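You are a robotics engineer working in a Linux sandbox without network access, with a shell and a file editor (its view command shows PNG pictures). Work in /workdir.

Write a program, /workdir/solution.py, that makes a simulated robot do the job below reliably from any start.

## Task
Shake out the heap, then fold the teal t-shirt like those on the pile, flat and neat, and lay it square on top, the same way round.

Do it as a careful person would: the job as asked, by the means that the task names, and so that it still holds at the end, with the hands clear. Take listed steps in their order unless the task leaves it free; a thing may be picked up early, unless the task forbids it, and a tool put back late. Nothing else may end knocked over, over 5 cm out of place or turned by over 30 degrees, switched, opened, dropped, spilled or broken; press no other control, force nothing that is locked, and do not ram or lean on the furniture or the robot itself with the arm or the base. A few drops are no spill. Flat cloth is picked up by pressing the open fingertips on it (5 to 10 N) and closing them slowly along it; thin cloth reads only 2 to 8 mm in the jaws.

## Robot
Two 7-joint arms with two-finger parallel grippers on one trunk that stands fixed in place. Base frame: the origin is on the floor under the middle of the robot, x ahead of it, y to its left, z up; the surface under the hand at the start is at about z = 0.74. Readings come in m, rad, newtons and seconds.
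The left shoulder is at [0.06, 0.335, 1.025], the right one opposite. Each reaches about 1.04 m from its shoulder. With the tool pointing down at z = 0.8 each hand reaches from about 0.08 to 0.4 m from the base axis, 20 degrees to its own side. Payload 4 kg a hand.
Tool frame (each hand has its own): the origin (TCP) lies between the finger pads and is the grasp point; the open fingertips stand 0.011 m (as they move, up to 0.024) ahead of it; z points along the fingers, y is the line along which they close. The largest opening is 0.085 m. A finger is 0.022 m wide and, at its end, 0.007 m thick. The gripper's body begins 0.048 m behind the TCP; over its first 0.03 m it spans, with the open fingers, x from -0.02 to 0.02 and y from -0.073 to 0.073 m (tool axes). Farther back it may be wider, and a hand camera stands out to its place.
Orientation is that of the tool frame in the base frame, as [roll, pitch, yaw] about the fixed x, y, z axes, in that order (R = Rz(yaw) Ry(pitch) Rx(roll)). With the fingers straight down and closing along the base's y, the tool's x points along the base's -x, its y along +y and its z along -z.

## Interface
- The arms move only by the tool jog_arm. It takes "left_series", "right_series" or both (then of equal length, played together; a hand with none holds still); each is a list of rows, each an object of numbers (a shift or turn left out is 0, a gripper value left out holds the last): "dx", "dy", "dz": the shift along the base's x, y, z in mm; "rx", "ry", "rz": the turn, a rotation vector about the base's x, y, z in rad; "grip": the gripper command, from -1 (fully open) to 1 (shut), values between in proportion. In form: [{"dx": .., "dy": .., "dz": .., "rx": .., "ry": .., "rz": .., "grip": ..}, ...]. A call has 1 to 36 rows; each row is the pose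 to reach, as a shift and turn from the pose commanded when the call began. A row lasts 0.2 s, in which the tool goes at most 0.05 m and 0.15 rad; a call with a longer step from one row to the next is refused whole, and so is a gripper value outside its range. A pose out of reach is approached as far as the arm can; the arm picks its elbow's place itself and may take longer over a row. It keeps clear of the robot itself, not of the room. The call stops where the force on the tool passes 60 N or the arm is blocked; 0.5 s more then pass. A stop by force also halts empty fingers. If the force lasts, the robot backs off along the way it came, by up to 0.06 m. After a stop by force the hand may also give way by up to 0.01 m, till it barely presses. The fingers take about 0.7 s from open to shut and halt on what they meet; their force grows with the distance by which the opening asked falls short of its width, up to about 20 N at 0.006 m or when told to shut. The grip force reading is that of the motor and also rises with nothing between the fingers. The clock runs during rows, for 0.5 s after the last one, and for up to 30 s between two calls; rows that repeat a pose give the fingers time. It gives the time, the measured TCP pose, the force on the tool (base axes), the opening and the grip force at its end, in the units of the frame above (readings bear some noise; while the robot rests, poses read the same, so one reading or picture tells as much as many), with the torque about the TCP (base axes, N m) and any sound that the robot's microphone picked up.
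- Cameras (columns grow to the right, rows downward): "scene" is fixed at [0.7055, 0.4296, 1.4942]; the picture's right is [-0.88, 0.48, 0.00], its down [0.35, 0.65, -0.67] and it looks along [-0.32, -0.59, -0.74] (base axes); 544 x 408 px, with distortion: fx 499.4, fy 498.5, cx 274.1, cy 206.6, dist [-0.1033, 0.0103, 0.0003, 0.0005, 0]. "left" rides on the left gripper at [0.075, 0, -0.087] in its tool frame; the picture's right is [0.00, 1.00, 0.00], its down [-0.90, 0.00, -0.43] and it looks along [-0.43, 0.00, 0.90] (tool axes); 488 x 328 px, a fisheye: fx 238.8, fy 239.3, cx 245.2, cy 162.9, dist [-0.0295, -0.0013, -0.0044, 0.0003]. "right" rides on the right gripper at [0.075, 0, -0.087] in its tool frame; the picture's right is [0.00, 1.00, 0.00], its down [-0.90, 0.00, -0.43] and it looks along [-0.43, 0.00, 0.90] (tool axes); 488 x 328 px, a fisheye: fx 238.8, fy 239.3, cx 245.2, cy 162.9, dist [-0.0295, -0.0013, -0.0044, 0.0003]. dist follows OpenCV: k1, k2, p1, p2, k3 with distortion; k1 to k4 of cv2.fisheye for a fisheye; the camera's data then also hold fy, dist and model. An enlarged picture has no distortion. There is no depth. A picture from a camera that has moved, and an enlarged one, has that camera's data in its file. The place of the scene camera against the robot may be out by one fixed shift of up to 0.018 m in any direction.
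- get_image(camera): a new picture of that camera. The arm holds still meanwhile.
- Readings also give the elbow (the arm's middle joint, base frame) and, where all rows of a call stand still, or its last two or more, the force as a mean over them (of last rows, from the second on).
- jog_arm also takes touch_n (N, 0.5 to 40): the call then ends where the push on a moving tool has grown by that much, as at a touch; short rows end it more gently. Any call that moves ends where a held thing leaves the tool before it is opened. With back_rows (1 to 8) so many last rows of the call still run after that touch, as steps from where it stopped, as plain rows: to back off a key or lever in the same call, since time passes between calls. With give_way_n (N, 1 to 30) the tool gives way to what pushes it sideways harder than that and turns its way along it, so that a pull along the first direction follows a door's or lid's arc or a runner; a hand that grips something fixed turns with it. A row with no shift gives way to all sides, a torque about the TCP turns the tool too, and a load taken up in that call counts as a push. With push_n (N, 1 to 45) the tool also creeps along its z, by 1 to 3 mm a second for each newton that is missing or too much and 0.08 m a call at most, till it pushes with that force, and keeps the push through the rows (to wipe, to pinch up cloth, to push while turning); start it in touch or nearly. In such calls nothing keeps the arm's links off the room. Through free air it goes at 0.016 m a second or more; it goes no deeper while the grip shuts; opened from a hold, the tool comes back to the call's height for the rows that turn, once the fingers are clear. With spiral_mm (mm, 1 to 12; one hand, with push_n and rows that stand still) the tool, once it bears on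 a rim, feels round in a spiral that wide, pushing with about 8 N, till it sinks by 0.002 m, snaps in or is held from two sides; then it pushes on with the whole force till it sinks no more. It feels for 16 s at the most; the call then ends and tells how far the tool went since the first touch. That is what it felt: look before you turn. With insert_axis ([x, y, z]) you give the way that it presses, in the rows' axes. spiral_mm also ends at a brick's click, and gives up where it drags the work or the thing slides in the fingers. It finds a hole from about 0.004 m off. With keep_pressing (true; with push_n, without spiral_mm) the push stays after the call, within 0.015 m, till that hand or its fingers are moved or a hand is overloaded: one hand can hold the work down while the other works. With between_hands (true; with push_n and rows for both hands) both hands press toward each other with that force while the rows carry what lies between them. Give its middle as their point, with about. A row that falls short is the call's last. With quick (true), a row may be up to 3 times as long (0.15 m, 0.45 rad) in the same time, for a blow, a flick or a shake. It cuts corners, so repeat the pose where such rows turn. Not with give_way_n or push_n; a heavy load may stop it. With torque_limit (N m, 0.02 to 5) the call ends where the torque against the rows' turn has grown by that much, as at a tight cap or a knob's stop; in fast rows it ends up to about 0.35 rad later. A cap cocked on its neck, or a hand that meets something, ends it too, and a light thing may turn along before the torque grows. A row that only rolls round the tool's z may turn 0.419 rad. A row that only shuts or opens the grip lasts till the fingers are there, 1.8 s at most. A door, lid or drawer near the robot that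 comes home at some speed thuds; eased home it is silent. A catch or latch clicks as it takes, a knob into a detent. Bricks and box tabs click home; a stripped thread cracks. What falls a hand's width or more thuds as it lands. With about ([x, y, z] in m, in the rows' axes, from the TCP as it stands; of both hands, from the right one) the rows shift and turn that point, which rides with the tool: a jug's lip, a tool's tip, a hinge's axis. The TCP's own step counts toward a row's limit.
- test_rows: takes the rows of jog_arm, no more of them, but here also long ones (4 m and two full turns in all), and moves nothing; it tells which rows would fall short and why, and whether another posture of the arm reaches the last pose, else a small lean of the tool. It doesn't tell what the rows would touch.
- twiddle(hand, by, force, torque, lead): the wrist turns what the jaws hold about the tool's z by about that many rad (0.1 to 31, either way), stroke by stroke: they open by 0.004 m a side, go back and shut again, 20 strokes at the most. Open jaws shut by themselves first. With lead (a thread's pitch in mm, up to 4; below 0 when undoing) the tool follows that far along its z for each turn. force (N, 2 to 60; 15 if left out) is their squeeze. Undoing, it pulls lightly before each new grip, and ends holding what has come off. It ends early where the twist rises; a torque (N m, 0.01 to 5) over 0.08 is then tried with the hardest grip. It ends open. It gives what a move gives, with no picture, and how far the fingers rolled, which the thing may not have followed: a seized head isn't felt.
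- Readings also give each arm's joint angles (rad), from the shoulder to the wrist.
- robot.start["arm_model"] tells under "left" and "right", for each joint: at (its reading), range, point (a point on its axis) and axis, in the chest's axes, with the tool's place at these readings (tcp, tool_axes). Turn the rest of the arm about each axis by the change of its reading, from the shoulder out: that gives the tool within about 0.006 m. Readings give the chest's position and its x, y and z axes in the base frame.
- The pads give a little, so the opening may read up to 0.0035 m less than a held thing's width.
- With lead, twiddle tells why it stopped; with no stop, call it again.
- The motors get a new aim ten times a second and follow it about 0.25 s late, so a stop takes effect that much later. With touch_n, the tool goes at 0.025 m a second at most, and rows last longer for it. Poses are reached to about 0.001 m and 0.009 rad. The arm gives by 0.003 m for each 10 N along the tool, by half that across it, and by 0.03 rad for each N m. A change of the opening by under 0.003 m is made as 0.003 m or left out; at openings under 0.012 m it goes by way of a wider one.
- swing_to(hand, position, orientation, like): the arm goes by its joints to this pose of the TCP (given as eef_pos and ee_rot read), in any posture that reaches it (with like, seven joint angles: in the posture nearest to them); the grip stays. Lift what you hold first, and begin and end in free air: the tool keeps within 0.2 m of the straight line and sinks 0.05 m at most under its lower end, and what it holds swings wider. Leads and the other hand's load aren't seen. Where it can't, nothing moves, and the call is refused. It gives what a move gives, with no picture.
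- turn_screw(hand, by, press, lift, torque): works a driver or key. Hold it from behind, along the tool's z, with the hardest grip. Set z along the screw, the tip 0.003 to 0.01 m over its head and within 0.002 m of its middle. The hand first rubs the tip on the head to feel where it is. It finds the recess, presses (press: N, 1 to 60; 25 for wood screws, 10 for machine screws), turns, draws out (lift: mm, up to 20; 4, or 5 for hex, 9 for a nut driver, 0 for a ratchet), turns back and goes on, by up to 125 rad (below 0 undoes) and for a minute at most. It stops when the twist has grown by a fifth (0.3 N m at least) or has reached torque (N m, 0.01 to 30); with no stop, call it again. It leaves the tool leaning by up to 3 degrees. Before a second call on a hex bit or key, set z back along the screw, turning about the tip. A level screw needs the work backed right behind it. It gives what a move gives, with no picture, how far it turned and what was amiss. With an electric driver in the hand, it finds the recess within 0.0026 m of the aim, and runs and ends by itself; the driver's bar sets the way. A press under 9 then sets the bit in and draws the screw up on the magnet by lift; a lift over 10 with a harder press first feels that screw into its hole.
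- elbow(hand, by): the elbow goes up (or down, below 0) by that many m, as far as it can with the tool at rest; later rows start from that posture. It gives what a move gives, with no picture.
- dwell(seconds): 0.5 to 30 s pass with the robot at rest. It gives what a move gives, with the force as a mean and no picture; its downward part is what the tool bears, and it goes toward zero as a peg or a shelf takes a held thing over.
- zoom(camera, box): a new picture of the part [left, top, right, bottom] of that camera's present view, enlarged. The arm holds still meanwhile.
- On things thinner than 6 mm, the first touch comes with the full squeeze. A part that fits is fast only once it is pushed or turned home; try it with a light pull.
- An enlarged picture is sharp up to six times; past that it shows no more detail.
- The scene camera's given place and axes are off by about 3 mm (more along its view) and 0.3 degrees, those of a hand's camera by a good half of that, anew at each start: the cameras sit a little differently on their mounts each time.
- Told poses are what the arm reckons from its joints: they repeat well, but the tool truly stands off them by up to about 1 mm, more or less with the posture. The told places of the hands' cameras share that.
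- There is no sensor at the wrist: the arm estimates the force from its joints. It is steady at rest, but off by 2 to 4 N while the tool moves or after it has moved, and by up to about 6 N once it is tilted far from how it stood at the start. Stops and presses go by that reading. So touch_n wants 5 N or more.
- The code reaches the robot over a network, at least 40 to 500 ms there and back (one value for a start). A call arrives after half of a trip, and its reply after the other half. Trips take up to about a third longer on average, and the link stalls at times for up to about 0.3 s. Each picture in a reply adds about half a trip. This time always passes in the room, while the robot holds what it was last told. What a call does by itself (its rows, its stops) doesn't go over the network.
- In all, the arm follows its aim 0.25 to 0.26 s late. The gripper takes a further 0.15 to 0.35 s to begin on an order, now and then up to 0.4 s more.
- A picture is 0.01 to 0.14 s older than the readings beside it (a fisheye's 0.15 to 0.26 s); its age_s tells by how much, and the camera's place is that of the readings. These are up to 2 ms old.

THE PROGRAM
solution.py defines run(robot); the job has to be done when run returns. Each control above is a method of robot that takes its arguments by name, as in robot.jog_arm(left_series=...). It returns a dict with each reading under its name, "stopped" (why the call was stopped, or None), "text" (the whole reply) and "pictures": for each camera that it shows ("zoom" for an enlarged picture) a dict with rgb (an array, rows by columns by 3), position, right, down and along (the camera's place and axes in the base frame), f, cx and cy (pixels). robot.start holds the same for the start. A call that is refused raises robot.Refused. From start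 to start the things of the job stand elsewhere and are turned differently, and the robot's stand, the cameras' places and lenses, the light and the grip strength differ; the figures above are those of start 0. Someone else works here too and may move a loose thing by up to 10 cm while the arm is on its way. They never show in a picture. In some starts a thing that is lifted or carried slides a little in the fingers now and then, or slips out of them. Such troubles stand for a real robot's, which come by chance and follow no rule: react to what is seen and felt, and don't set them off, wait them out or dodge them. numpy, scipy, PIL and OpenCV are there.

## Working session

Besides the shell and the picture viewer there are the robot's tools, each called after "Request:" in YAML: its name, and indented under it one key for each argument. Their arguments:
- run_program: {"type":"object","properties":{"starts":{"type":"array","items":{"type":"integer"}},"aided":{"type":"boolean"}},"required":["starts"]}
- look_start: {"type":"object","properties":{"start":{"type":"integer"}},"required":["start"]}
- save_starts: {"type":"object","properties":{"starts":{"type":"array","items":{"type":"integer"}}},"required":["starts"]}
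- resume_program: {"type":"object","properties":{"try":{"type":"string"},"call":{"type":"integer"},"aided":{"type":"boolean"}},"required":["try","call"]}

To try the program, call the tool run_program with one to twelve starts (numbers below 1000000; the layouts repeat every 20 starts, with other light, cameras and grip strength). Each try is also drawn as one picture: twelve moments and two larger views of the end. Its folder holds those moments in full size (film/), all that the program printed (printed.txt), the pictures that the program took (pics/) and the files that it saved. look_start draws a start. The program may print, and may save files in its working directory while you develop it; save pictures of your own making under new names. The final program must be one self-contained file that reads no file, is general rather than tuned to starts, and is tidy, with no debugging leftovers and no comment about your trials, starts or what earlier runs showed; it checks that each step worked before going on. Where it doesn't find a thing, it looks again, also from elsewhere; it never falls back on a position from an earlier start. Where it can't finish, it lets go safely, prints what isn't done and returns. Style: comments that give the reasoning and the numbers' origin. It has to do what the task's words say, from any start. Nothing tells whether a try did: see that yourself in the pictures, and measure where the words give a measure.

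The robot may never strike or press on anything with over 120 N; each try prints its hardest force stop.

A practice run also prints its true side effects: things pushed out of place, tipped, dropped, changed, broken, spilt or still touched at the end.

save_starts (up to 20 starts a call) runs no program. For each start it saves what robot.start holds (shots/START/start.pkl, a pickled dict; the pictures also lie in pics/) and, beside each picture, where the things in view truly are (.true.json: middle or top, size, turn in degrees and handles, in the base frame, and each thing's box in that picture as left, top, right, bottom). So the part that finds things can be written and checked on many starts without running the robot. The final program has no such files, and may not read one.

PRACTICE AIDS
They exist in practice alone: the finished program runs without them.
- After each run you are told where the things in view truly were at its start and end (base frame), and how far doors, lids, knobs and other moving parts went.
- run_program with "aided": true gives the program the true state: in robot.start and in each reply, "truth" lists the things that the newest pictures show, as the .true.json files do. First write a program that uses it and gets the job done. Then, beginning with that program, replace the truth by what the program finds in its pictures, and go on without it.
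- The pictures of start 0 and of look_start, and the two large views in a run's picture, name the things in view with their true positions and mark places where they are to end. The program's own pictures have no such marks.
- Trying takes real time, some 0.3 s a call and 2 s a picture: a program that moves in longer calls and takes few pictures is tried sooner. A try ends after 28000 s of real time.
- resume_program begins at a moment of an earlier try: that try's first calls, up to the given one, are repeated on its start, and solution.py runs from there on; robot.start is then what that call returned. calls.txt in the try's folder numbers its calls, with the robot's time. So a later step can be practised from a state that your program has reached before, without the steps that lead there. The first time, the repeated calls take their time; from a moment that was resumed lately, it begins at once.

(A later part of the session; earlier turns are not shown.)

```bash
cd /workdir; cat dev/m3.py
```

```text
# ---------------------------------------------------------------- the job

# From here each hand's camera sees the whole table, and the arms hide none of it.
VIEW = {L: at([.35, .14], 1.35, 0, 27), R: at([.35, -.18], 1.35, 0, 27)}

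# The fold lines, from the shirt's middle at the hem and at the shoulders. The ends
# of the packet widen by some 0.02 a side while it hangs, the shoulders most, so
# both lie inside HALF.
HEM_LINE, SHOULDER_LINE = .132, .125
# The cross fold, from the collar's tips: half the shirt. Its roll stands out by a
# further 0.02, which makes the packet as long as those on the pile.
CROSS_LINE = .338


class Job:
    def __init__(self, robot):
        self.arms = Arms(robot)
        self.cams = []
        self.pile = None        # the frame of the print on the pile
        self.middle = None      # y of the free lane between the pile and the table's left edge
        self.let_go_at = None   # where the hands last laid the shirt down; None for a heap
        self.span = None        # how far apart they held it
        self.hem_far = False    # whether that was by its hem, at the far side
        self.just_turned = self.on_pile = False

    def clear(self):
        """Lift the hands off the cloth and open them, so that the cameras see past the fingers."""
        arms = self.arms
        arms.fast({h: at(arms.tip(h), max(arms.tip(h)[2], TABLE + .14)) for h in HANDS}, jaws(HANDS, OPEN))

    def look(self, heaped=False):
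        """The shirt's mask from both hands. A pile that someone has moved is found anew."""
        self.clear()
        # The hand that has reached over to the other's side leaves first.
        for h in sorted(HANDS, key=lambda h: SIDE[h] * self.arms.tip(h)[1]):
            self.arms.swing(h, VIEW[h], 55)
        self.cams = [self.arms.picture(h) for h in HANDS]
        prints = find_prints(top_view(self.cams[1], PILE_TOP))
        if self.pile is None or any(.025 < length(f.origin - self.pile.origin) < .14 for f in prints):
            self.find_pile()
        m = cloth_mask(self.cams, self.pile, heaped)
        for xy in (.5, -.4), (.75, -.15):
            if m is None:
                self.cams = [self.look_down(np.array(xy))]
                self.arms.swing(R, VIEW[R], 55)
                m = cloth_mask(self.cams, self.pile)
        if m is None:
            raise Miss('the shirt was not found')
        return m

    def look_down(self, xy):
        """A picture from straight above xy, where an error in height does least harm.
        At a tilt of 22 the camera looks down, from just ahead of the fingertips."""
        self.arms.swing(R, at(xy - [.04, 0], 1.2, 0, 22), 45)
        return self.arms.picture(R)

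    def find_pile(self):
        """Look closely at the rightmost print in sight, else search the table's right part."""
        seen = [f for cam in self.cams for f in find_prints(top_view(cam, PILE_TOP))]
        places = [f.at((NEAR + COLLAR) / 2, 0) for f in sorted(seen, key=lambda f: f.origin[1])[:1]]
        for xy in places + [np.array([x, y]) for y in (-.55, -.75) for x in (.45, .7)]:
            found = find_prints(top_view(self.look_down(xy), PILE_TOP))
            if found:
                self.pile = min(found, key=lambda f: f.origin[1])
                # The sleeves need 0.3 on either side, and both arms must reach the lane's far end.
                self.middle = np.clip((LEFT_LIMIT + .015 + rectangle(self.pile, 0)[:, 1].max()) / 2, -.13, -.06)
                return
        raise Miss('the pile was not found')

    def face_up(self):
        return any(length(GRID[drop].mean(0) - self.pile.origin) > .15
                   for cam in self.cams for drop, _ in find_drops(top_view(cam, TABLE + .006)))

    # ---- shaking out

    def pinch_tips(self, m, tips, depth=.02):
        spots = {}
        for h, tip in tips.items():
            xy, inward = tip_spot(m, tip, depth)
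            spots[h] = dict(at(xy, TABLE, heading(h, xy, inward), 0), deeper=np.r_[.02 * inward, 0])
        self.arms.pinch(spots, .04)

    def draw_out(self, hand, shakes):
        """Shake the shirt from one hand, 0.8 above the table, and lay it in a streak.
        The end that hung lowest is a corner of the shirt: the other hand takes it."""
        arms, other = self.arms, OTHER[hand]
        far, near = np.array({R: ([.76, -.02], [.33, -.24]), L: ([.72, -.15], [.3, .08])}[hand])
        head = radial(hand, far)
        shake = [{hand: at(far - [dx, 0], 1.53 + dz), 'step': .14} for dx, dz in [(.1, -.05), (0, .02)]]
        arms.swing(other, VIEW[other], 55)
        arms.fast({**arms.up([hand], .12), other: dict(width=OPEN)},
                  {hand: at(far - [.08, 0], 1.2, head, 45)}, {hand: at(far, 1.53, head, 85)},
                  *shake * shakes, pause(2), {hand: at(near, .93, radial(hand, near), 10), 'step': .075})
        self.cams = [arms.picture(other)]
        m = cloth_mask(self.cams, self.pile)
        if m is None:
            raise Miss('the drawn-out shirt was not seen')
        c = outline(m)
        tip = c[best(c, length(c - near) * ((c - near) @ (far - near) > 0))]
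        if length(tip - near) < .25:
            raise Miss('the shirt did not come loose')
        self.pinch_tips(m, {other: tip})

    def shake_out(self, m):
        """The first grip is just anywhere on the heap; drawing out twice leaves each
        hand with a corner."""
        arms, c = self.arms, outline(m)
        tip = c[best(c, length(c - GRID[m].mean(0)))]
        hand = R if tip[1] < 0 else L
        self.pinch_tips(m, {hand: tip}, .025)
        self.draw_out(hand, 2)
        arms.fast(*let_go([hand], .06), arms.up([hand], .1))
        self.draw_out(OTHER[hand], 1)

    # ---- spreading

    def hang(self, turn=0):
        """Lift what both hands hold by the shirt's length, 0.7, and stretch it.
        Gives the span, eased by 8 mm so that the shaking doesn't tear it loose."""
        arms, y = self.arms, self.middle
        span = min(arms.span() - .02, .55)
        arms.fast(arms.up(HANDS, .1), pair(.72, y, 1.15, min(span, .45), 45, turn / 2), pair(.8, y, 1.45, span, 78))
        return arms.stretch() - .008

    def hang_by(self, m, tips):
        if length(tips[0] - tips[1]) < .2:
            raise Miss('no two corners lie apart')
        self.pinch_tips(m, dict(zip(HANDS, sorted(tips, key=lambda p: -p[1]))), .018)
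        return self.hang()

    def shakes(self, span):
        return [dict(pair(.8 + dx, self.middle, 1.45 + dz, span, 78), step=.14)
                for dx, dz in [(-.06, .03), (.05, -.03), (-.06, .03), (.03, 0)]]

    def laid(self, span, hem_far):
        self.let_go_at = [self.arms.tip(h)[:2] for h in HANDS]
        self.span, self.hem_far, self.just_turned = span, hem_far, False

    def lay(self, span):
        """Shake, set the lower end down far out and lay the shirt toward the robot,
        going back as much as down so that it neither drags nor piles up. A wide
        hold is narrowed at the end to fit the lane."""
        arms, y = self.arms, self.middle
        x = .94 - max(span - .45, 0) / 6
        arms.fast(*self.shakes(span), dict(pair(x, y, 1.43, span, 88), step=.04), pause(3),
                  dict(pair(x - .05, y, 1.34, span, 80), step=.045),
                  dict(pair(.34, y, .86, min(span, .6), 10), step=.06))
        arms.go(pair(.27, y, TABLE + .02, min(span, .46), 0), *let_go(HANDS, .03), step=.03)
        self.laid(span, False)

    def lay_away(self, span):
        """Held by the hem: set the collar down at the near edge and lay the shirt away
        from the robot. Close to the trunk the hands point inward to find room."""
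        arms, y = self.arms, self.middle

        def both(x, z, tilt, inward, step):
            return dict({h: at([x, y + SIDE[h] * span / 2], z, -inward * SIDE[h], tilt) for h in HANDS}, step=step)

        arms.fast(*self.shakes(span), both(.4, 1.44, 72, 58, .065),
                  dict(both(.28, 1.435, 72, 64, .03), rows=7), pause(4))
        arms.fast(both(.34, 1.37, 70, 60, .03), both(.62, 1.1, 50, 42, .055), both(.89, TABLE + .07, 40, 8, .055))
        arms.go(both(.95, TABLE + .012, 40, 8, .03), *let_go(HANDS, .03))
        self.laid(span, True)

    def lay_from_hem(self, m, corners, least=.003):
        """Take both layers (over 3 mm) at the hem's corners. The taut span tells
        whether it really is the hem, which is 0.46 wide."""
        side = norm(corners[L] - corners[R])
        out = across(side) * np.sign(across(side) @ (corners[L] - GRID[m].mean(0)))
        spots = {h: corner_spot(m, corners[h], out, SIDE[h] * side) for h in HANDS}
        self.arms.pinch({h: at(xy, TABLE, heading(h, xy, out), 0) for h, xy in spots.items()}, .04, least)
        span = self.hang(wrap(bearing(side) - 90))
        (self.lay_away if .41 < span < .5 else self.lay)(span)

    def turn_over(self, span):
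        """The arms can't cross, so the half turn is made as two quarter turns: the
        shirt, held by its shoulders, is laid crosswise with its hem to the left,
        and is then taken by the hem."""
        arms, span = self.arms, min(span, .5)

        def both(x, y, z, tilt, step):
            return {L: at([x, y], z, -68, tilt), R: at([.335 + span, y], z, 30, tilt), 'step': step}

        halfway = pair(.72, 0, 1.44, span, 70, 45)
        halfway[L]['head'] = -45
        arms.fast(*self.shakes(span), dict(halfway, step=.06), both(.335, .12, 1.41, 65, .05), pause(3),
                  both(.345, .08, 1.33, 48, .04), both(.39, -.16, 1.05, 10, .06), both(.42, -.19, .85, 10, .07))
        arms.go(arms.up(HANDS, -.06), *let_go(HANDS, .03), step=.03)
        m = self.look()
        c = outline(m)
        hems = [hem for hem in find_hems(m) if norm(hem[2] - hem[1])[0] < -.75]
        corners = min(hems, key=lambda hem: hem[0])[1:] if hems else [c[best(c, c @ [x, 1])] for x in (.8, -.8)]
        if corners[0][0] < corners[1][0] + .25:
            raise Miss('the hem did not come to lie at the side')
        # The hem's two layers may lie apart here, so one will do, and the shirt is laid once more.
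        self.lay_from_hem(m, dict(zip(HANDS, corners)), .001)
        self.just_turned = True

    def lay_again(self, m):
        """One step nearer to flat. The end that hung free always lies smoother than
        the one that was held, so the shirt is taken by that end."""
        c = outline(m)
        hems = [hem for hem in find_hems(m) if norm(hem[2] - hem[1])[1] > .75]
        near, far = ([c[best(c, c @ [x, y])] for y in (1, -1)] for x in (-1.2, .85))
        if self.face_up() and (hems or self.hem_far):
            self.turn_over(self.hang_by(m, near))
        elif self.hem_far:
            self.lay(self.hang_by(m, near))
        elif hems:
            self.lay_from_hem(m, dict(zip((R, L), min(hems, key=lambda hem: hem[0])[1:])))
        elif self.span < .5 and np.ptp(c[:, 0]) > .52 and length(far[0] - far[1]) > .22:
            self.lay(self.hang_by(m, far))
        else:
            self.lay(self.hang_by(m, neighbouring_tips(m, self.let_go_at)))

    def flat_frame(self, m, slack):
        """The shirt's frame if it lies face down with its whole outline, else None."""
        if not self.hem_far or self.just_turned or self.face_up():
            return None
        frame = centre_line(m, .06, .38)
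        top, hem = ends(m, frame, np.linspace(-.15, .15, 31))
        widths = sides(m, frame, np.linspace(.1, .6, 21))
        flaws = (abs(collar_offset(m, frame)) - .02,    # collar off the middle
                 top.max() - .055,                      # a shoulder turned under (they slope by 0.04)
                 .655 - hem.min(), np.ptp(hem) - .02,   # too short, or the hem uneven
                 .228 - widths.min(),                   # a side turned under
                 .255 - widths.max(1).min())            # a sleeve hidden
        self.note('flat', frame.yaw, collar_offset(m, frame), top[::5], hem[::5], widths.min(1), widths.max(1))
        return frame if max(flaws) < slack else None

    def spread(self):
        """From any state to flat; gives the mask and the frame. With a turn-over that
        is six turns; from the eighth on, small flaws are let pass more and more."""
        for turn in range(15):
            try:
                m = self.look(heaped=self.let_go_at is None)
                frame = self.flat_frame(m, .005 * max(turn - 7, 0))
                if frame:
                    return m, frame
                if self.let_go_at and np.ptp(GRID[m][:, 0]) > .2:
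                    self.lay_again(m)
                else:
                    self.shake_out(m)
                    self.lay(self.hang())
            except (Miss, self.arms.robot.Refused) as problem:
                print('shaking out anew:', problem)
                self.put_down()
        raise Miss('the shirt did not come to lie flat')

    # ---- folding

    def fold_side(self, m, frame, hand):
        """Fold in the side that `hand` is on. That hand takes the hem's corner, and the
        other reaches across, behind it, for the sleeve. Gives the new mask."""
        arms, other, out = self.arms, OTHER[hand], SIDE[hand] * frame.left
        c = outline(m)
        a, b = frame.local(c)
        b *= SIDE[hand]
        hem = corner_spot(m, c[best(c, a + b)], frame.ahead, out)
        # The sleeve's outermost point toward the shoulder; the armpit is at a = 0.28.
        sleeve = tip_spot(m, c[best(c, b - .35 * a - (a > .28))], .018)[0]
        tilt = {L: 45, R: 15}[other]
        spots = {hand: at(hem, TABLE, radial(hand, hem), 20), other: at(sleeve, TABLE, 80 * SIDE[hand], tilt)}
        arms.pinch(spots, .036, crossed=True)
        flap = {hand: (hem - frame.origin) @ out - HEM_LINE, other: (sleeve - frame.origin) @ out - SHOULDER_LINE}
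        taut = {hand: .004 * frame.ahead, other: -.004 * frame.ahead}
        self.note('flap', flap[hand], flap[other])

        def arc(inward, up):
            return {h: at(s['tip'][:2] - inward * flap[h] * out + taut[h], TABLE + .012 + up * flap[h],
                          tilt=None if h == hand else tilt + 8 * inward) for h, s in spots.items()}

        # In flap widths: a gable inside the half circle, so the body is never pulled
        # along, ending short of 2 by what the roll of the fold takes up.
        arms.go(arc(.05, .2), arc(.85, .95), arc(1.15, .85), arc(1.85, .15), arc(1.9, .03), *let_go(HANDS), step=.02)
        return self.tuck(frame, hand)

    def tuck(self, frame, hand):
        """Check a folded side, and fold in what the sleeve has left outside."""
        arms = self.arms
        for tries_left in 2, 1, 0:
            m = self.look()
            c = outline(m)
            a, b = frame.local(c)
            beyond = b * SIDE[hand] - np.interp(a, [.1, .66], [SHOULDER_LINE + .015, HEM_LINE + .04])
            i = np.argmax(beyond)
            self.note('widest', a[i], b[i], beyond[i])
            if beyond[i] < 0:
                return m
            if a[i] > .35 or not tries_left:
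                raise Miss('the side did not stay folded in')
            self.pinch_tips(m, {hand: c[i]}, .013)
            middle, end = (frame.at(a[i], SIDE[hand] * to) for to in (SHOULDER_LINE - .01, .05))
            arms.go(arms.up([hand], .03), {hand: at(middle, TABLE + .07)}, {hand: at(end, TABLE + .03)},
                    *let_go([hand]), step=.025)

    def fold_over(self, m):
        """Take the strip by its shoulders and lay them on the hem."""
        arms, frame = self.arms, centre_line(m, .04, .6)
        widths = sides(m, frame, np.linspace(.1, .62, 11))
        self.note('strip', frame.yaw, collar_offset(m, frame), *widths)
        if widths.min() < .08 or abs(collar_offset(m, frame)) > .02:
            raise Miss('the sides were not folded in evenly')
        # 0.025 in from the sides, where the flaps are pinched too, but outside the
        # collar and with room for both grippers (0.073 each way).
        b = [1, -1] * np.clip(widths[:, 0] - .025, .09, .115)
        a = min(ends(m, frame, b)[0].max() + .018, .05)
        arms.pinch({h: at(frame.at(a, b[i]), TABLE + .001, -15 * SIDE[h], 0) for i, h in enumerate(HANDS)}, .036, .003)

        def arc(part, z, tilt):
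            return {h: at(frame.at(a + 2 * part * (CROSS_LINE - a), b[i] + .002 * SIDE[h]), TABLE + z, tilt=tilt)
                    for i, h in enumerate(HANDS)}

        # Again a gable, lower than the 0.3 that the shoulders could rise.
        arms.go(arc(.03, .04, None), arc(.42, .26, 10), arc(.6, .24, 10), step=.035)
        arms.go(arc(.95, .055, 20), arc(1, .028, 15), *let_go(HANDS), step=.028)

    # ---- stacking

    def take_packet(self, m):
        """Pinch the packet's fold, which holds all layers together (over 5.5 mm), 0.014
        in from its edge and 0.043 from its ends. Gives the frame midway between the
        hands, their span (4 mm over, to keep the fold straight) and the way to the drop."""
        frame = centre_line(m, .1, .26)
        widths = sides(m, frame, np.linspace(.04, .24, 6))
        if abs(widths.sum(0).mean() - 2 * HALF) > TOLERANCE + .015:
            raise Miss('the packet is not as wide as those on the pile')
        b = [1, -1] * (sides(m, frame, .05) - .043)
        spots = frame.at(ends(m, frame, b)[0] + .014, b)
        grip = Frame(spots.mean(0), -across(norm(spots[0] - spots[1])))
        drops = [grip.local(f.origin)[0] for cam in self.cams for f in find_prints(top_view(cam, TABLE + .03))
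                 if length(f.origin - grip.at(-NEAR, 0)) < .06]
        self.note('packet', frame.yaw, grip.yaw, drops, *widths)
        self.find_pile()
        # The jaws close across the fold. The left hand leans the way it will have to reach.
        self.arms.pinch({h: at(xy, TABLE + .002, grip.yaw - 90, tilt) for h, xy, tilt in zip(HANDS, spots, (25, -10))},
                        .056, .0055)
        return grip, length(spots[0] - spots[1]) + .004, np.mean(drops or [-NEAR])

    def lay_on_pile(self, grip, span, to_drop):
        """Hang the packet over the pile's collar end and lay it toward the robot."""
        arms, size = self.arms, to_drop + COLLAR - .012
        # The packet slides back by 0.018 as it is laid, and its roll is thicker than the
        # pile's, so it aims 0.027 on. The left hand's lean pushes it 1.5 degrees right.
        goal = Frame(self.pile.at(.027 - to_drop, 0), unit(self.pile.yaw + 1.5))

        def hands(left, right, yaw, head, tilt):
            # The left arm may straighten almost fully; the right hand rolls to keep its jaws across the fold.
            way = radial(R, right)
            return {L: at(left, left[2], head, tilt), R: at(right, right[2], way, 0, yaw - 90 - way), 'far': .724}

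        def level(f, a, z, head, tilt):
            return hands(np.r_[f.at(a, span / 2), z], np.r_[f.at(a, -span / 2), z], f.yaw, head, tilt)

        # The left fingertips reach 1.052. For a pile beyond that the packet hangs askew,
        # its lower end swung outward, and is turned so that it still unrolls square.
        for skew in range(18):
            cos, sin = unit(skew)
            along = unit(goal.yaw + skew - 90)
            left = np.r_[goal.at(size + .012, span / 2) - size * sin * along, PILE_TOP + .018 + size * cos]
            if length(left - SHOULDER[L]) < 1.052:
                break
        right, lower = left + span * np.r_[cos * along, sin], np.r_[.025 * across(along), .055]
        self.note('start', size, float(skew))
        arms.go(level(grip, .005, TABLE + .04, grip.yaw - 90, 25),
                level(grip, .1, PILE_TOP + size + .03, -75, 45), step=.03)
        self.on_pile = True
        arms.go(hands(left, right, goal.yaw + skew, radial(L, left), 70), pause(5), step=.03, short=.03)
        arms.go(hands(left - lower, right - lower, goal.yaw + skew, radial(L, left), 70),
                level(goal, .035, PILE_TOP + .05, -80, 45), level(goal, 0, PILE_TOP + .022, -85, 40),
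                *let_go(HANDS), step=.025)
        self.clear()
        arms.swing(L, VIEW[L], 55)

    def check_pile(self, slack):
        """From above, the shirt's print must lie over the pile's, and the outline of both
        together must be the pile's within the task's tolerance."""
        self.cams = [self.look_down(self.pile.at((NEAR + COLLAR) / 2, 0))]
        prints = [f for f in find_prints(top_view(self.cams[0], PILE_TOP + .025))
                  if length(f.origin - self.pile.origin) < .15]
        teal = tealness(top_view(self.cams[0], PILE_TOP + .008))
        found = blobs(teal > np.median(teal[fill(rectangle(self.pile, 0))]) / 2, .003)
        if not prints or not found:
            raise Miss('the print does not show on the pile')
        a, b = self.pile.local(outline(found[0]))
        shift, turn = length(prints[0].origin - self.pile.origin), wrap(prints[0].yaw - self.pile.yaw)
        print(f'on the pile: {np.ptp(a):.3f} by {np.ptp(b):.3f} m, from {b.max():.3f} left to {-b.min():.3f} right, '
              f'the print {shift:.3f} m and {turn:.0f} degrees off')
        self.note('outline', a.min(), a.max(), *sides(found[0], self.pile, np.linspace(-.09, .19, 8)))
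        self.note('on pile', *self.pile.local(prints[0].origin), turn)
        if len(found) > 1 and area(found[1]) > .01:
            raise Miss('the shirt lies beside the pile')
        if shift > TOLERANCE + slack or abs(turn) > 6:
            raise Miss('the shirt does not lie square on the pile')
        # The thick fold is above the map's plane and looks 4 mm too far out. A side that
        # overhangs droops below it and looks 3 mm too far in, while on the other side
        # the pile shows and adds to the width.
        excess = NEAR - .004 - a.min(), a.max() - COLLAR, abs(b).max() + .003 - HALF, np.ptp(b) - .003 - 2 * HALF
        if max(excess) > TOLERANCE + slack:
            raise Miss('the shirt sticks out beyond the pile')

    # ---- when something has gone wrong

    def take_back(self):
        """Lift the shirt off the pile, wherever on it the fingers get cloth."""
        arms = self.arms
        self.clear()
        arms.swing(L, VIEW[L], 55)
        self.on_pile = False
        for a, b in (.12, .05), (-.06, 0), (.12, -.08):
            xy = self.pile.at(a, b)
            try:
                arms.pinch({R: at(xy, PILE_TOP + .003, radial(R, xy), 0)}, .04)
            except Miss:
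                arms.fast(arms.up([R], .1))
                continue
            arms.go({R: at(self.pile.at(.15, 0), PILE_TOP + .55, 0, 45)})
            return self.put_down()

    def put_down(self):
        """Let go without dropping: what hangs from a hand is first lowered into the lane."""
        arms = self.arms
        arms.held.clear()
        self.let_go_at, self.hem_far = None, False
        for h in [h for h in HANDS if arms.holds(h) and arms.tip(h)[2] > TABLE + .1][:1]:
            try:
                arms.fast(jaws([OTHER[h]], OPEN, 4))
                arms.swing(OTHER[h], VIEW[OTHER[h]], 55)
                arms.fast({h: at([.55, -.06], max(arms.tip(h)[2], 1.05), -25 * SIDE[h], 30)},
                          {h: at([.5, -.06], TABLE + .14, tilt=10)})
            except (Miss, arms.robot.Refused) as problem:
                print('lowering the shirt where it is:', problem)
                arms.go({h: at(arms.tip(h), TABLE + .14, tilt=10)})
        arms.fast(jaws(HANDS, .04, 4))
        self.clear()

    def note(self, *things): pass


def run(robot):
    job = Job(robot)
    # An outline that is nothing like a shirt can leave a measure with no points to go by.
    trouble = Miss, robot.Refused, ValueError, IndexError
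    for attempt in range(4):
        try:
            if job.on_pile:
                job.take_back()
            m, frame = job.spread()
            for hand in R, L:
                m = job.fold_side(m, frame, hand)
            job.fold_over(m)
            job.lay_on_pile(*job.take_packet(job.look()))
            # Once two attempts are spent, a fold isn't undone for what is within the measure's error.
            job.check_pile(.004 * max(attempt - 1, 0))
            print('done: the shirt lies folded on the pile')
            return
        except trouble as problem:
            print('attempt %d: %s' % (attempt + 1, problem))
        try:
            job.put_down()
        except trouble as problem:
            print('while letting go:', problem)
        # An attempt with all its turns lasts 900 s, so this ends the job within some 40 minutes.
        if job.arms.last['clock'] > 1600:
            break
    print('not done: the shirt does not lie neatly folded on the pile')
```

```bash
cd /workdir; cat dev/m2.py; cat dev/mk.sh; cat dev/ed.py; cat dev/dry.py; cat dev/fake.py
```

```text
# ---------------------------------------------------------------- moving
# A hand's pose is the place of its shut fingertips and three angles. With all of
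# them 0 the fingers point down and close along y. `tilt` raises them toward the
# bearing `head`, and `roll` turns them about themselves.

def tool(head, tilt, roll=0.):
    angles = np.stack(np.broadcast_arrays(roll, -tilt, head), -1)
    return Rot.from_euler('zyz', angles, degrees=True) * Rot.from_matrix(np.diag([1., -1, -1]))


def fingers(rotation):
    return rotation.as_matrix()[:, 2]


def radial(hand, xy):
    return bearing(xy[:2] - SHOULDER[hand][:2])


def lean(hand, tip, head, tilt, far=.705):
    """The tilt nearest to the one asked at which the arm reaches. The wrist must be
    0.28 to `far` from the shoulder (the straight arm is 0.735), and bend by less
    than 1.88 rad, which leaves a margin to the end of its range."""
    tilts = np.arange(-50, 125, .5)
    along = np.c_[np.outer(np.sin(rad(tilts)), unit(head)), -np.cos(rad(tilts))]
    wrist = tip - HAND * along - SHOULDER[hand]
    d = length(wrist)
    forearm = np.arccos(np.clip((d * d + FOREARM ** 2 - UPPER_ARM ** 2) / (2 * d * FOREARM), -1, 1))
    bend = np.arccos((wrist * along).sum(1) / d) - forearm
    trouble = np.maximum(d - far, 0) + np.maximum(.28 - d, 0) + .2 * np.maximum(bend - 1.88, 0)
    return tilts[np.argmin(abs(tilts - tilt) + 1e4 * trouble)]


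def heading(hand, xy, direction):
    """The head nearest to lying along `direction`. Close to the shoulder and far
    from it the hand has to tilt along the arm, which leaves it less freedom."""
    r = radial(hand, xy)
    limit = np.interp(length(xy - SHOULDER[hand][:2]), [.33, .4, .68, .76, .9], [20, 90, 90, 40, 15])
    return r + np.clip((bearing(direction) - r + 90) % 180 - 90, -limit, limit)


def chain(model, joints):
    """The TCP, its rotation and the joints' axes and points, by the arm model."""
    turn, shift, axes, points = np.eye(3), np.array([0, 0, SHOULDER[L][2]]), [], []
    for axis, point, zero, q in zip(np.array(model['axis']), np.array(model['point']), model['at'], joints):
        axes.append(turn @ axis)
        points.append(turn @ point + shift)
        joint = Rot.from_rotvec(axis * (q - zero)).as_matrix()
        shift, turn = shift + turn @ (point - joint @ point), turn @ joint
    rotation = Rot.from_matrix(turn @ np.array(model['tool_axes']).T)
    return turn @ model['tcp'] + shift, rotation, np.array(axes), np.array(points)


def posture(model, hand, tip, rotation, swivel):
    """Joint angles for a pose, with the elbow up and swung outward by `swivel`.
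    Always solved from one middling posture, so the joints never wind up."""
    reach = tip - HAND * fingers(rotation) - SHOULDER[hand]
    n, d = norm(reach), min(length(reach), .73)
    up = norm([0, 0, 1] - n * n[2])
    a = (UPPER_ARM ** 2 + d * d - FOREARM ** 2) / (2 * d)
    outward = unit(swivel) @ [up, np.cross(up, n) * SIDE[hand]]
    elbow = SHOULDER[hand] + n * a + np.sqrt(UPPER_ARM ** 2 - a * a) * outward
    q = np.array([-.3, .9, -.8, 1.4, .7, 1.3, -.6])
    for _ in range(60):
        tcp, now, axes, points = chain(model, q)
        error = np.r_[tip - TIP * fingers(rotation) - tcp, .3 * (rotation * now.inv()).as_rotvec(),
                      .4 * (elbow - points[3])]
        jacobian = np.vstack([np.cross(axes, tcp - points).T, .3 * axes.T,
                              .4 * np.cross(axes, points[3] - points).T * (np.arange(7) < 3)])
        step = np.linalg.solve(jacobian.T @ jacobian + 1e-3 * np.eye(7), jacobian.T @ error)
        q += step * min(1, .15 / (abs(step).max() + 1e-9))
    return (q + np.pi) % (2 * np.pi) - np.pi


# A move is a list of legs. A leg maps hands to goals; it may also give `step`
# (m a row), `rows` (at least so many) and `far` (see lean).

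def at(xy, z, head=None, tilt=None, roll=None):
    """A hand's goal; angles left out stay as they are."""
    return dict(tip=np.array([xy[0], xy[1], z], float), head=head, tilt=tilt, roll=roll)


def pair(x, y, z, span, tilt, turn=0):
    """Both hands `span` apart about a point, toed in so that the wrists keep apart."""
    return {h: at([x, y] + SIDE[h] * span / 2 * unit(90 + turn), z, .4 * turn - 20 * SIDE[h], tilt)
            for h in HANDS}


def jaws(hands, width, rows=1):
    return dict({h: dict(width=width) for h in hands}, rows=rows)


def let_go(hands, width=.025):
    """Open slowly and not far, lest the fingers push the cloth about."""
    return [jaws(hands, width * k) for k in (.33, .66, 1)]


def pause(rows):
    return dict(rows=rows)


class Arms:
    def __init__(self, robot):
        self.robot, self.last = robot, robot.start
        self.angles = {}    # head, tilt and roll as last planned; a reading leaves them ambiguous
        self.held = set()   # the hands that should have cloth in their jaws

    def tcp(self, hand):
        return np.array(self.last[hand + '_eef_pos'])

    def rotation(self, hand):
        return Rot.from_euler('xyz', self.last[hand + '_ee_rot'])

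    def tip(self, hand):
        return self.tcp(hand) + TIP * fingers(self.rotation(hand))

    def span(self):
        return length(self.tip(L) - self.tip(R))

    def holds(self, hand):
        """Empty jaws shut to 0; one layer of cloth reads 2.4 mm, the packet's fold 7 or more."""
        return .001 < self.last[hand + '_width'] < .02

    def pose(self, hand):
        if hand not in self.angles:
            m = self.rotation(hand).as_matrix()
            head = bearing([-m[1, 1], m[0, 1]])
            self.angles[hand] = np.r_[head, bearing([-m[2, 2], m[:2, 2] @ unit(head)]), 0]
        return np.r_[self.tip(hand), self.angles[hand]]

    def up(self, hands, dz):
        return {h: at(self.tip(h), self.tip(h)[2] + dz) for h in hands}

    def plan(self, legs, step, turn):
        """Cut the legs into rows of (pose, opening), the same number for both hands."""
        now = {h: self.pose(h) for leg in legs for h in leg if h in HANDS}
        paths = {h: [] for h in now}
        share = np.linspace(0, 1, 41)[:, None]
        for leg in legs:
            dense, cost = {}, np.zeros(len(share) - 1)
            for h, start in now.items():
                goal, end = leg.get(h, {}), start.copy()
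                if 'tip' in goal:
                    end[:3] = goal['tip']
                    if goal['head'] is not None:
                        end[3], end[5] = goal['head'], goal['roll'] or 0
                    tilt = end[4] if goal['tilt'] is None else goal['tilt']
                    end[4] = lean(h, end[:3], end[3], tilt, leg.get('far', .705))
                poses = start + share * (end - start)
                if 'tip' in goal:
                    poses[1:-1, 4] = [lean(h, p[:3], p[3], p[4], leg.get('far', .715)) for p in poses[1:-1]]
                rotations = tool(*poses[:, 3:].T)
                angle = (rotations[1:] * rotations[:-1].inv()).magnitude()
                way = length(np.diff(poses[:, :3], axis=0)) + TIP * angle
                cost = np.max([cost, way / leg.get('step', step), angle / turn], axis=0)
                dense[h], now[h] = poses, end
            spent = np.r_[0, np.cumsum(cost + 1e-6)]
            rows = max(leg.get('rows', 1), int(np.ceil(spent[-1] - 1e-3)))
            for h in now:
                for i in range(1, rows + 1):
                    pose = np.array([np.interp(spent[-1] * i / rows, spent, x) for x in dense[h].T])
                    paths[h].append((pose, leg.get(h, {}).get('width')))
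        return paths

    def row(self, hand, pose, width):
        rotation = tool(*pose[3:])
        shift = (pose[:3] - TIP * fingers(rotation) - self.tcp(hand)) * 1000
        turn = (rotation * self.rotation(hand).inv()).as_rotvec()
        row = dict(zip(('dx', 'dy', 'dz', 'rx', 'ry', 'rz'), map(float, [*shift, *turn])))
        if width is not None:
            row['grip'] = float(np.clip(1 - 2 * width / OPEN, -1, 1))
        return row

    def off(self, hand, pose):
        """How far the hand is from a pose, to the nearest 0.1 rad and 0.01 m."""
        angle = (tool(*pose[3:]) * self.rotation(hand).inv()).magnitude()
        return round(angle, 1) + round(length(pose[:3] - self.tip(hand)), 2)

    def go(self, *legs, step=.045, turn=.135, short=.02, **options):
        """Run legs in rows a tenth under the limits, and check that the hands got
        there and still hold what they held."""
        paths = self.plan(legs, step, turn)
        for first in range(0, len(next(iter(paths.values()))), 36):
            part = {h: path[first:first + 36] for h, path in paths.items()}
            series = {h + '_series': [self.row(h, *r) for r in rows] for h, rows in part.items()}
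            self.last = self.robot.jog_arm(**series, **options)
            for h, rows in part.items():
                self.angles[h] = min((pose for pose, _ in rows[::-1]), key=lambda pose: self.off(h, pose))[3:]
                if any(width for _, width in rows):
                    self.held.discard(h)
            if not all(map(self.holds, self.held)):
                raise Miss('the shirt slipped out of the fingers')
            stopped = self.last['stopped']
            if stopped and 'touch_n' in options:
                return
            if stopped or max(length(self.tip(h) - rows[-1][0][:3]) for h, rows in part.items()) > short:
                raise Miss('a move ended early: %s' % (stopped or 'out of reach'))

    def fast(self, *legs):
        self.go(*legs, step=.09, turn=.28, quick=True)

    def swing(self, hand, goal, swivel=35):
        """Take an empty hand to a goal by its joints, which also resets the posture."""
        angles = np.r_[goal['head'], lean(hand, goal['tip'], goal['head'], goal['tilt']), goal['roll'] or 0]
        rotation = tool(*angles)
        if length(self.tip(hand) - goal['tip']) > .005 or (rotation * self.rotation(hand).inv()).magnitude() > .03:
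            like = posture(self.robot.start['arm_model'][hand], hand, goal['tip'], rotation, swivel)
            self.last = self.robot.swing_to(hand=hand, position=(goal['tip'] - TIP * fingers(rotation)).tolist(),
                                            orientation=rotation.as_euler('xyz').tolist(), like=like.tolist())
        self.angles[hand] = angles

    def picture(self, camera):
        return self.robot.get_image(camera=camera)['pictures'][camera]

    def pinch(self, spots, width, least=.001, crossed=False):
        """Press the open fingertips on the cloth and shut them slowly along it.
        Aiming 2 mm under the surface gives about 7 N, as the arm yields 3 mm for
        10 N. A hand whose jaws then read under `least` tries once more: lower,
        wider open and shifted by its spot's `deeper`."""
        low = {}
        for h, spot in spots.items():
            # A tilted finger touches with a corner of its 0.022 wide end, not its middle.
            tilt = lean(h, spot['tip'] + [0, 0, .01], spot['head'], spot['tilt'])
            forward = .011 * np.cos(rad(tilt)) * np.clip(tilt / 20, -1, 1)
            shift = [*forward * unit(spot['head']), .007 * abs(np.sin(rad(tilt)))]
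            low[h] = dict(spot, tilt=tilt, tip=spot['tip'] + shift)

        def level(dz, opening=None, **more):
            return dict({h: dict(s, tip=s['tip'] + [0, 0, dz], width=opening) for h, s in low.items()}, **more)

        for h in spots:
            self.swing(h, level(.16)[h], 50 if crossed and h == R else 35)
        for sink, opening, enough in (.002, width, least), (.0045, width + .012, .001):
            # The fingertips advance as they shut, so the hand rises a little meanwhile.
            shut = [level(.0005 * k - sink, opening * (1 - k / 4)) for k in (1, 2, 3, 4)]
            self.fast(level(.07, opening), level(.018, step=.04), level(.004 - sink), level(-sink),
                      *shut, level(.008 - sink, rows=2))
            self.held |= {h for h in low if self.holds(h) and self.last[h + '_width'] > enough}
            low = {h: dict(s, tip=s['tip'] + s.get('deeper', 0)) for h, s in low.items() if h not in self.held}
            if not low:
                return
            self.fast(*let_go(low))
        raise Miss('the fingers got no cloth')

    def stretch(self, most=.78):
        """Part the hands until the cloth is taut (6 N, just over the force's noise)."""
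        apart = norm(self.tip(L) - self.tip(R)) * max(most - self.span(), .01) / 2
        goals = {h: self.tip(h) + SIDE[h] * apart for h in HANDS}
        self.go({h: at(p, p[2]) for h, p in goals.items()}, step=.005, touch_n=6)
        return self.span()


cd /workdir; cat dev/m1.py dev/m2.py dev/m3.py > dev/clean.py
python3 - <<'P'
s=open('dev/clean.py').read().replace("\n    def note(self, *things): pass\n","")
open('dev/final.py','w').write(''.join(l for l in s.splitlines(True) if 'self.note(' not in l))
P
if [ "$1" = final ]; then cp dev/final.py solution.py; else cat dev/clean.py dev/hooks.py dev/variants.py > solution.py; fi
m1,m2,m3='/workdir/dev/m1.py','/workdir/dev/m2.py','/workdir/dev/m3.py'
def sub(f,a,b,n=1):
    s=open(f).read(); assert s.count(a)>=1,(f,a); open(f,'w').write(s.replace(a,b) if n==0 else s.replace(a,b,n))
def between(f,a,b,new):
    s=open(f).read(); i=s.index(a); j=s.index(b,i); open(f,'w').write(s[:i]+new+s[j:])
import sys; sys.path.insert(0,'/workdir/dev')
import fake,pickle
exec(open('/workdir/dev/clean.py').read())
for a in sys.argv[2:]: exec(a)
def shape(f,pts): return fill(np.array([f.at(a,b) for a,b in pts]+[f.at(a,-b) for a,b in pts[::-1]]))
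FLAT=[(.68,.228),(.26,.228),(.26,.29),(.1,.3),(.03,.135),(0,.07),(.016,0)]; STRIP=[(.68,.14),(.03,.14),(0,.07),(.016,0)]; PACK=[(.355,.14),(.03,.14),(0,.07),(.016,0)]
find_drops=lambda *a:[]; PR=[[]]; find_prints=lambda *a:PR[0]; top_view=lambda *a:None
M=[shape(Frame(np.array([.28,-.1]),unit(0)),FLAT)]
cloth_mask=lambda *a,**k:M[0]
PILES=pickle.load(open('/workdir/dev/piles.pkl','rb'))
def new(s):
    j=Job(fake.Fake()); j.pile=Frame(*PILES[s]); j.middle=np.clip((.19+rectangle(j.pile,0)[:,1].max())/2,-.13,-.06); j.find_pile=lambda:j.look_down(j.pile.at(.055,0)); j.look(); return j
def attempt(name,f):
    print(name)
    try: f()
    except Miss as e: print('   MISS',e)
if 'u' in sys.argv[1]:
  for s in 7,12:
    j=new(s); r=j.arms.robot; y=j.middle
    r.span=.45; m=shape(Frame(np.array([.02,y]),unit(5)),FLAT)&(GRID[...,0]>.25); j.span=.6; attempt('hem',lambda:j.lay_again(m)); j.look()
    M[0]=m=shape(Frame(np.array([.28,y]),unit(0)),FLAT); r.span=.58; attempt('T',lambda:j.lay_again(m)); j.look()
    j.hem_far=True; j.face_up=lambda:True; M[0]=shape(Frame(np.array([.56,-.6]),unit(90)),FLAT)&(GRID[...,1]>-.28); r.span=.48; attempt('turn',lambda:j.lay_again(m))
if 'f' in sys.argv[1]:
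    for s in 7,8,12,18,10:
        j=new(s); j.note=lambda *a:print('    ',a[0],*[np.round(x,3) for x in a[1:]]) if a[0] in('start',) or s==7 else 0
        f=Frame(np.array([.28,j.middle]),unit(2)); M[0]=m=shape(f,FLAT); j.hem_far=True; fr=j.flat_frame(m,.01)
        j.tuck=lambda *a:m
        for h in R,L: attempt('side %d %s'%(s,h),lambda:j.fold_side(m,fr,h)); j.look()
        attempt('over',lambda:j.fold_over(shape(f,STRIP))); j.look()
        PR[0]=[f.shifted(.345+.133,0)]; attempt('pile',lambda:j.lay_on_pile(*j.take_packet(shape(Frame(f.at(.7,0),-f.ahead),PACK)))); PR[0]=[]
        j.look_down(j.pile.at(.055,0)); attempt('back',j.take_back)
if 't' in sys.argv[1]:
    j=new(7); f=Frame(np.array([.28,j.middle]),unit(2)); M[0]=shape(f,STRIP)|shape(f,[(.22,.1),(.15,.2),(.1,.1)])
    for h in R,L: attempt('tuck',lambda:j.tuck(f,h))
"""Kinematics-only stand-in: catches code errors and unreachable rows before a real run."""
import traceback,sys,pickle,numpy as np,json
sys.path.insert(0,'/workdir/dev')
from kin import *
class Fake:
    span=.45
    class Refused(Exception): pass
    def __init__(s,start=0):
        s.start=pickle.load(open(f'/workdir/shots/{start}/start.pkl','rb')); s.start['truth']=json.load(open(f'/workdir/shots/{start}/pics/000_right.true.json'))['things']
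        s.st=dict(s.start); s.q={h:np.array(s.st[h+'_joint angles']) for h in('left','right')}
    def out(s):
        for h in s.q:
            P,T=fk(h,s.q[h]); s.st[h+'_eef_pos']=P.tolist(); s.st[h+'_ee_rot']=Rot.from_matrix(T).as_euler('xyz').tolist(); s.st[h+'_joint angles']=s.q[h].tolist(); s.st[h+'_elbow']=fk(h,s.q[h],True)[3][3].tolist()
        s.st['text']=''; return dict(s.st)
    def jog_arm(s,left_series=None,right_series=None,quick=False,**kw):
        ser={h:r for h,r in(('left',left_series),('right',right_series)) if r}; n=len(left_series or right_series); assert n<=36 and all(len(r)==n for r in ser.values())
        st={h:(np.array(s.st[h+'_eef_pos']),Rot.from_euler('xyz',s.st[h+'_ee_rot'])) for h in ser}; pv=dict(st); k=3 if quick else 1; g=9; Q1=[]; low=9
        for i in range(n):
            for h in ser:
                r=ser[h][i]; P,T=st[h]; pp,pr=pv[h]
                p=P+np.array([r.get(a,0) for a in('dx','dy','dz')])/1e3; Q=Rot.from_rotvec([r.get(a,0) for a in('rx','ry','rz')])*T
                assert np.linalg.norm(p-pp)<=.05*k and (Q*pr.inv()).magnitude()<=.15*k,(h,i,np.linalg.norm(p-pp),(Q*pr.inv()).magnitude())
                assert -1<=r.get('grip',0)<=1
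                if 'grip' in r: s.st[h+'_width']=max(.004,(1-r['grip'])*.0425)
                pv[h]=p,Q; s.q[h],e=track(h,s.q[h],p,Q)
                if e>.003: print('   SHORT',h,i,p.round(3),round(e,3),s.q[h].round(2))
                P,r=skeleton(h,s.q[h]); low=min(low,(P[:22,2]-r[:22]).min())
            g=min(g,gap(s.q)); Q1.append([s.q[h][0] for h in s.q])
            if kw.get('touch_n') and np.linalg.norm(fk('left',s.q['left'])[0]-fk('right',s.q['right'])[0])>s.span: break
        if g<.06 or low<.8 or np.abs(Q1).max()>2 or max(abs(q[6]) for q in s.q.values())>2.7: print('   ',[f.name for f in traceback.extract_stack()[-6:-1] if f.name not in('go','fast','<module>')],'gap %.2f low %.2f q1'%(g,low),np.min(Q1,0).round(1),np.max(Q1,0).round(1),[q[6].round(1) for q in s.q.values()])
        s.st['stopped']='touch' if kw.get('touch_n') else None
        s.st['clock']+=.6+.2*n
        return s.out()
    def swing_to(s,hand,position,orientation,like=None):
        s.q[hand],e=track(hand,like,np.array(position),Rot.from_euler('xyz',orientation),200); assert e<.003
        if gap(s.q)<.06: print('    swing gap %.2f'%gap(s.q),[f.name for f in traceback.extract_stack()[-5:-2]])
        return s.out()
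    def get_image(s,camera):
        o=s.out(); return o
    def zoom(s,**k): return s.out()
```

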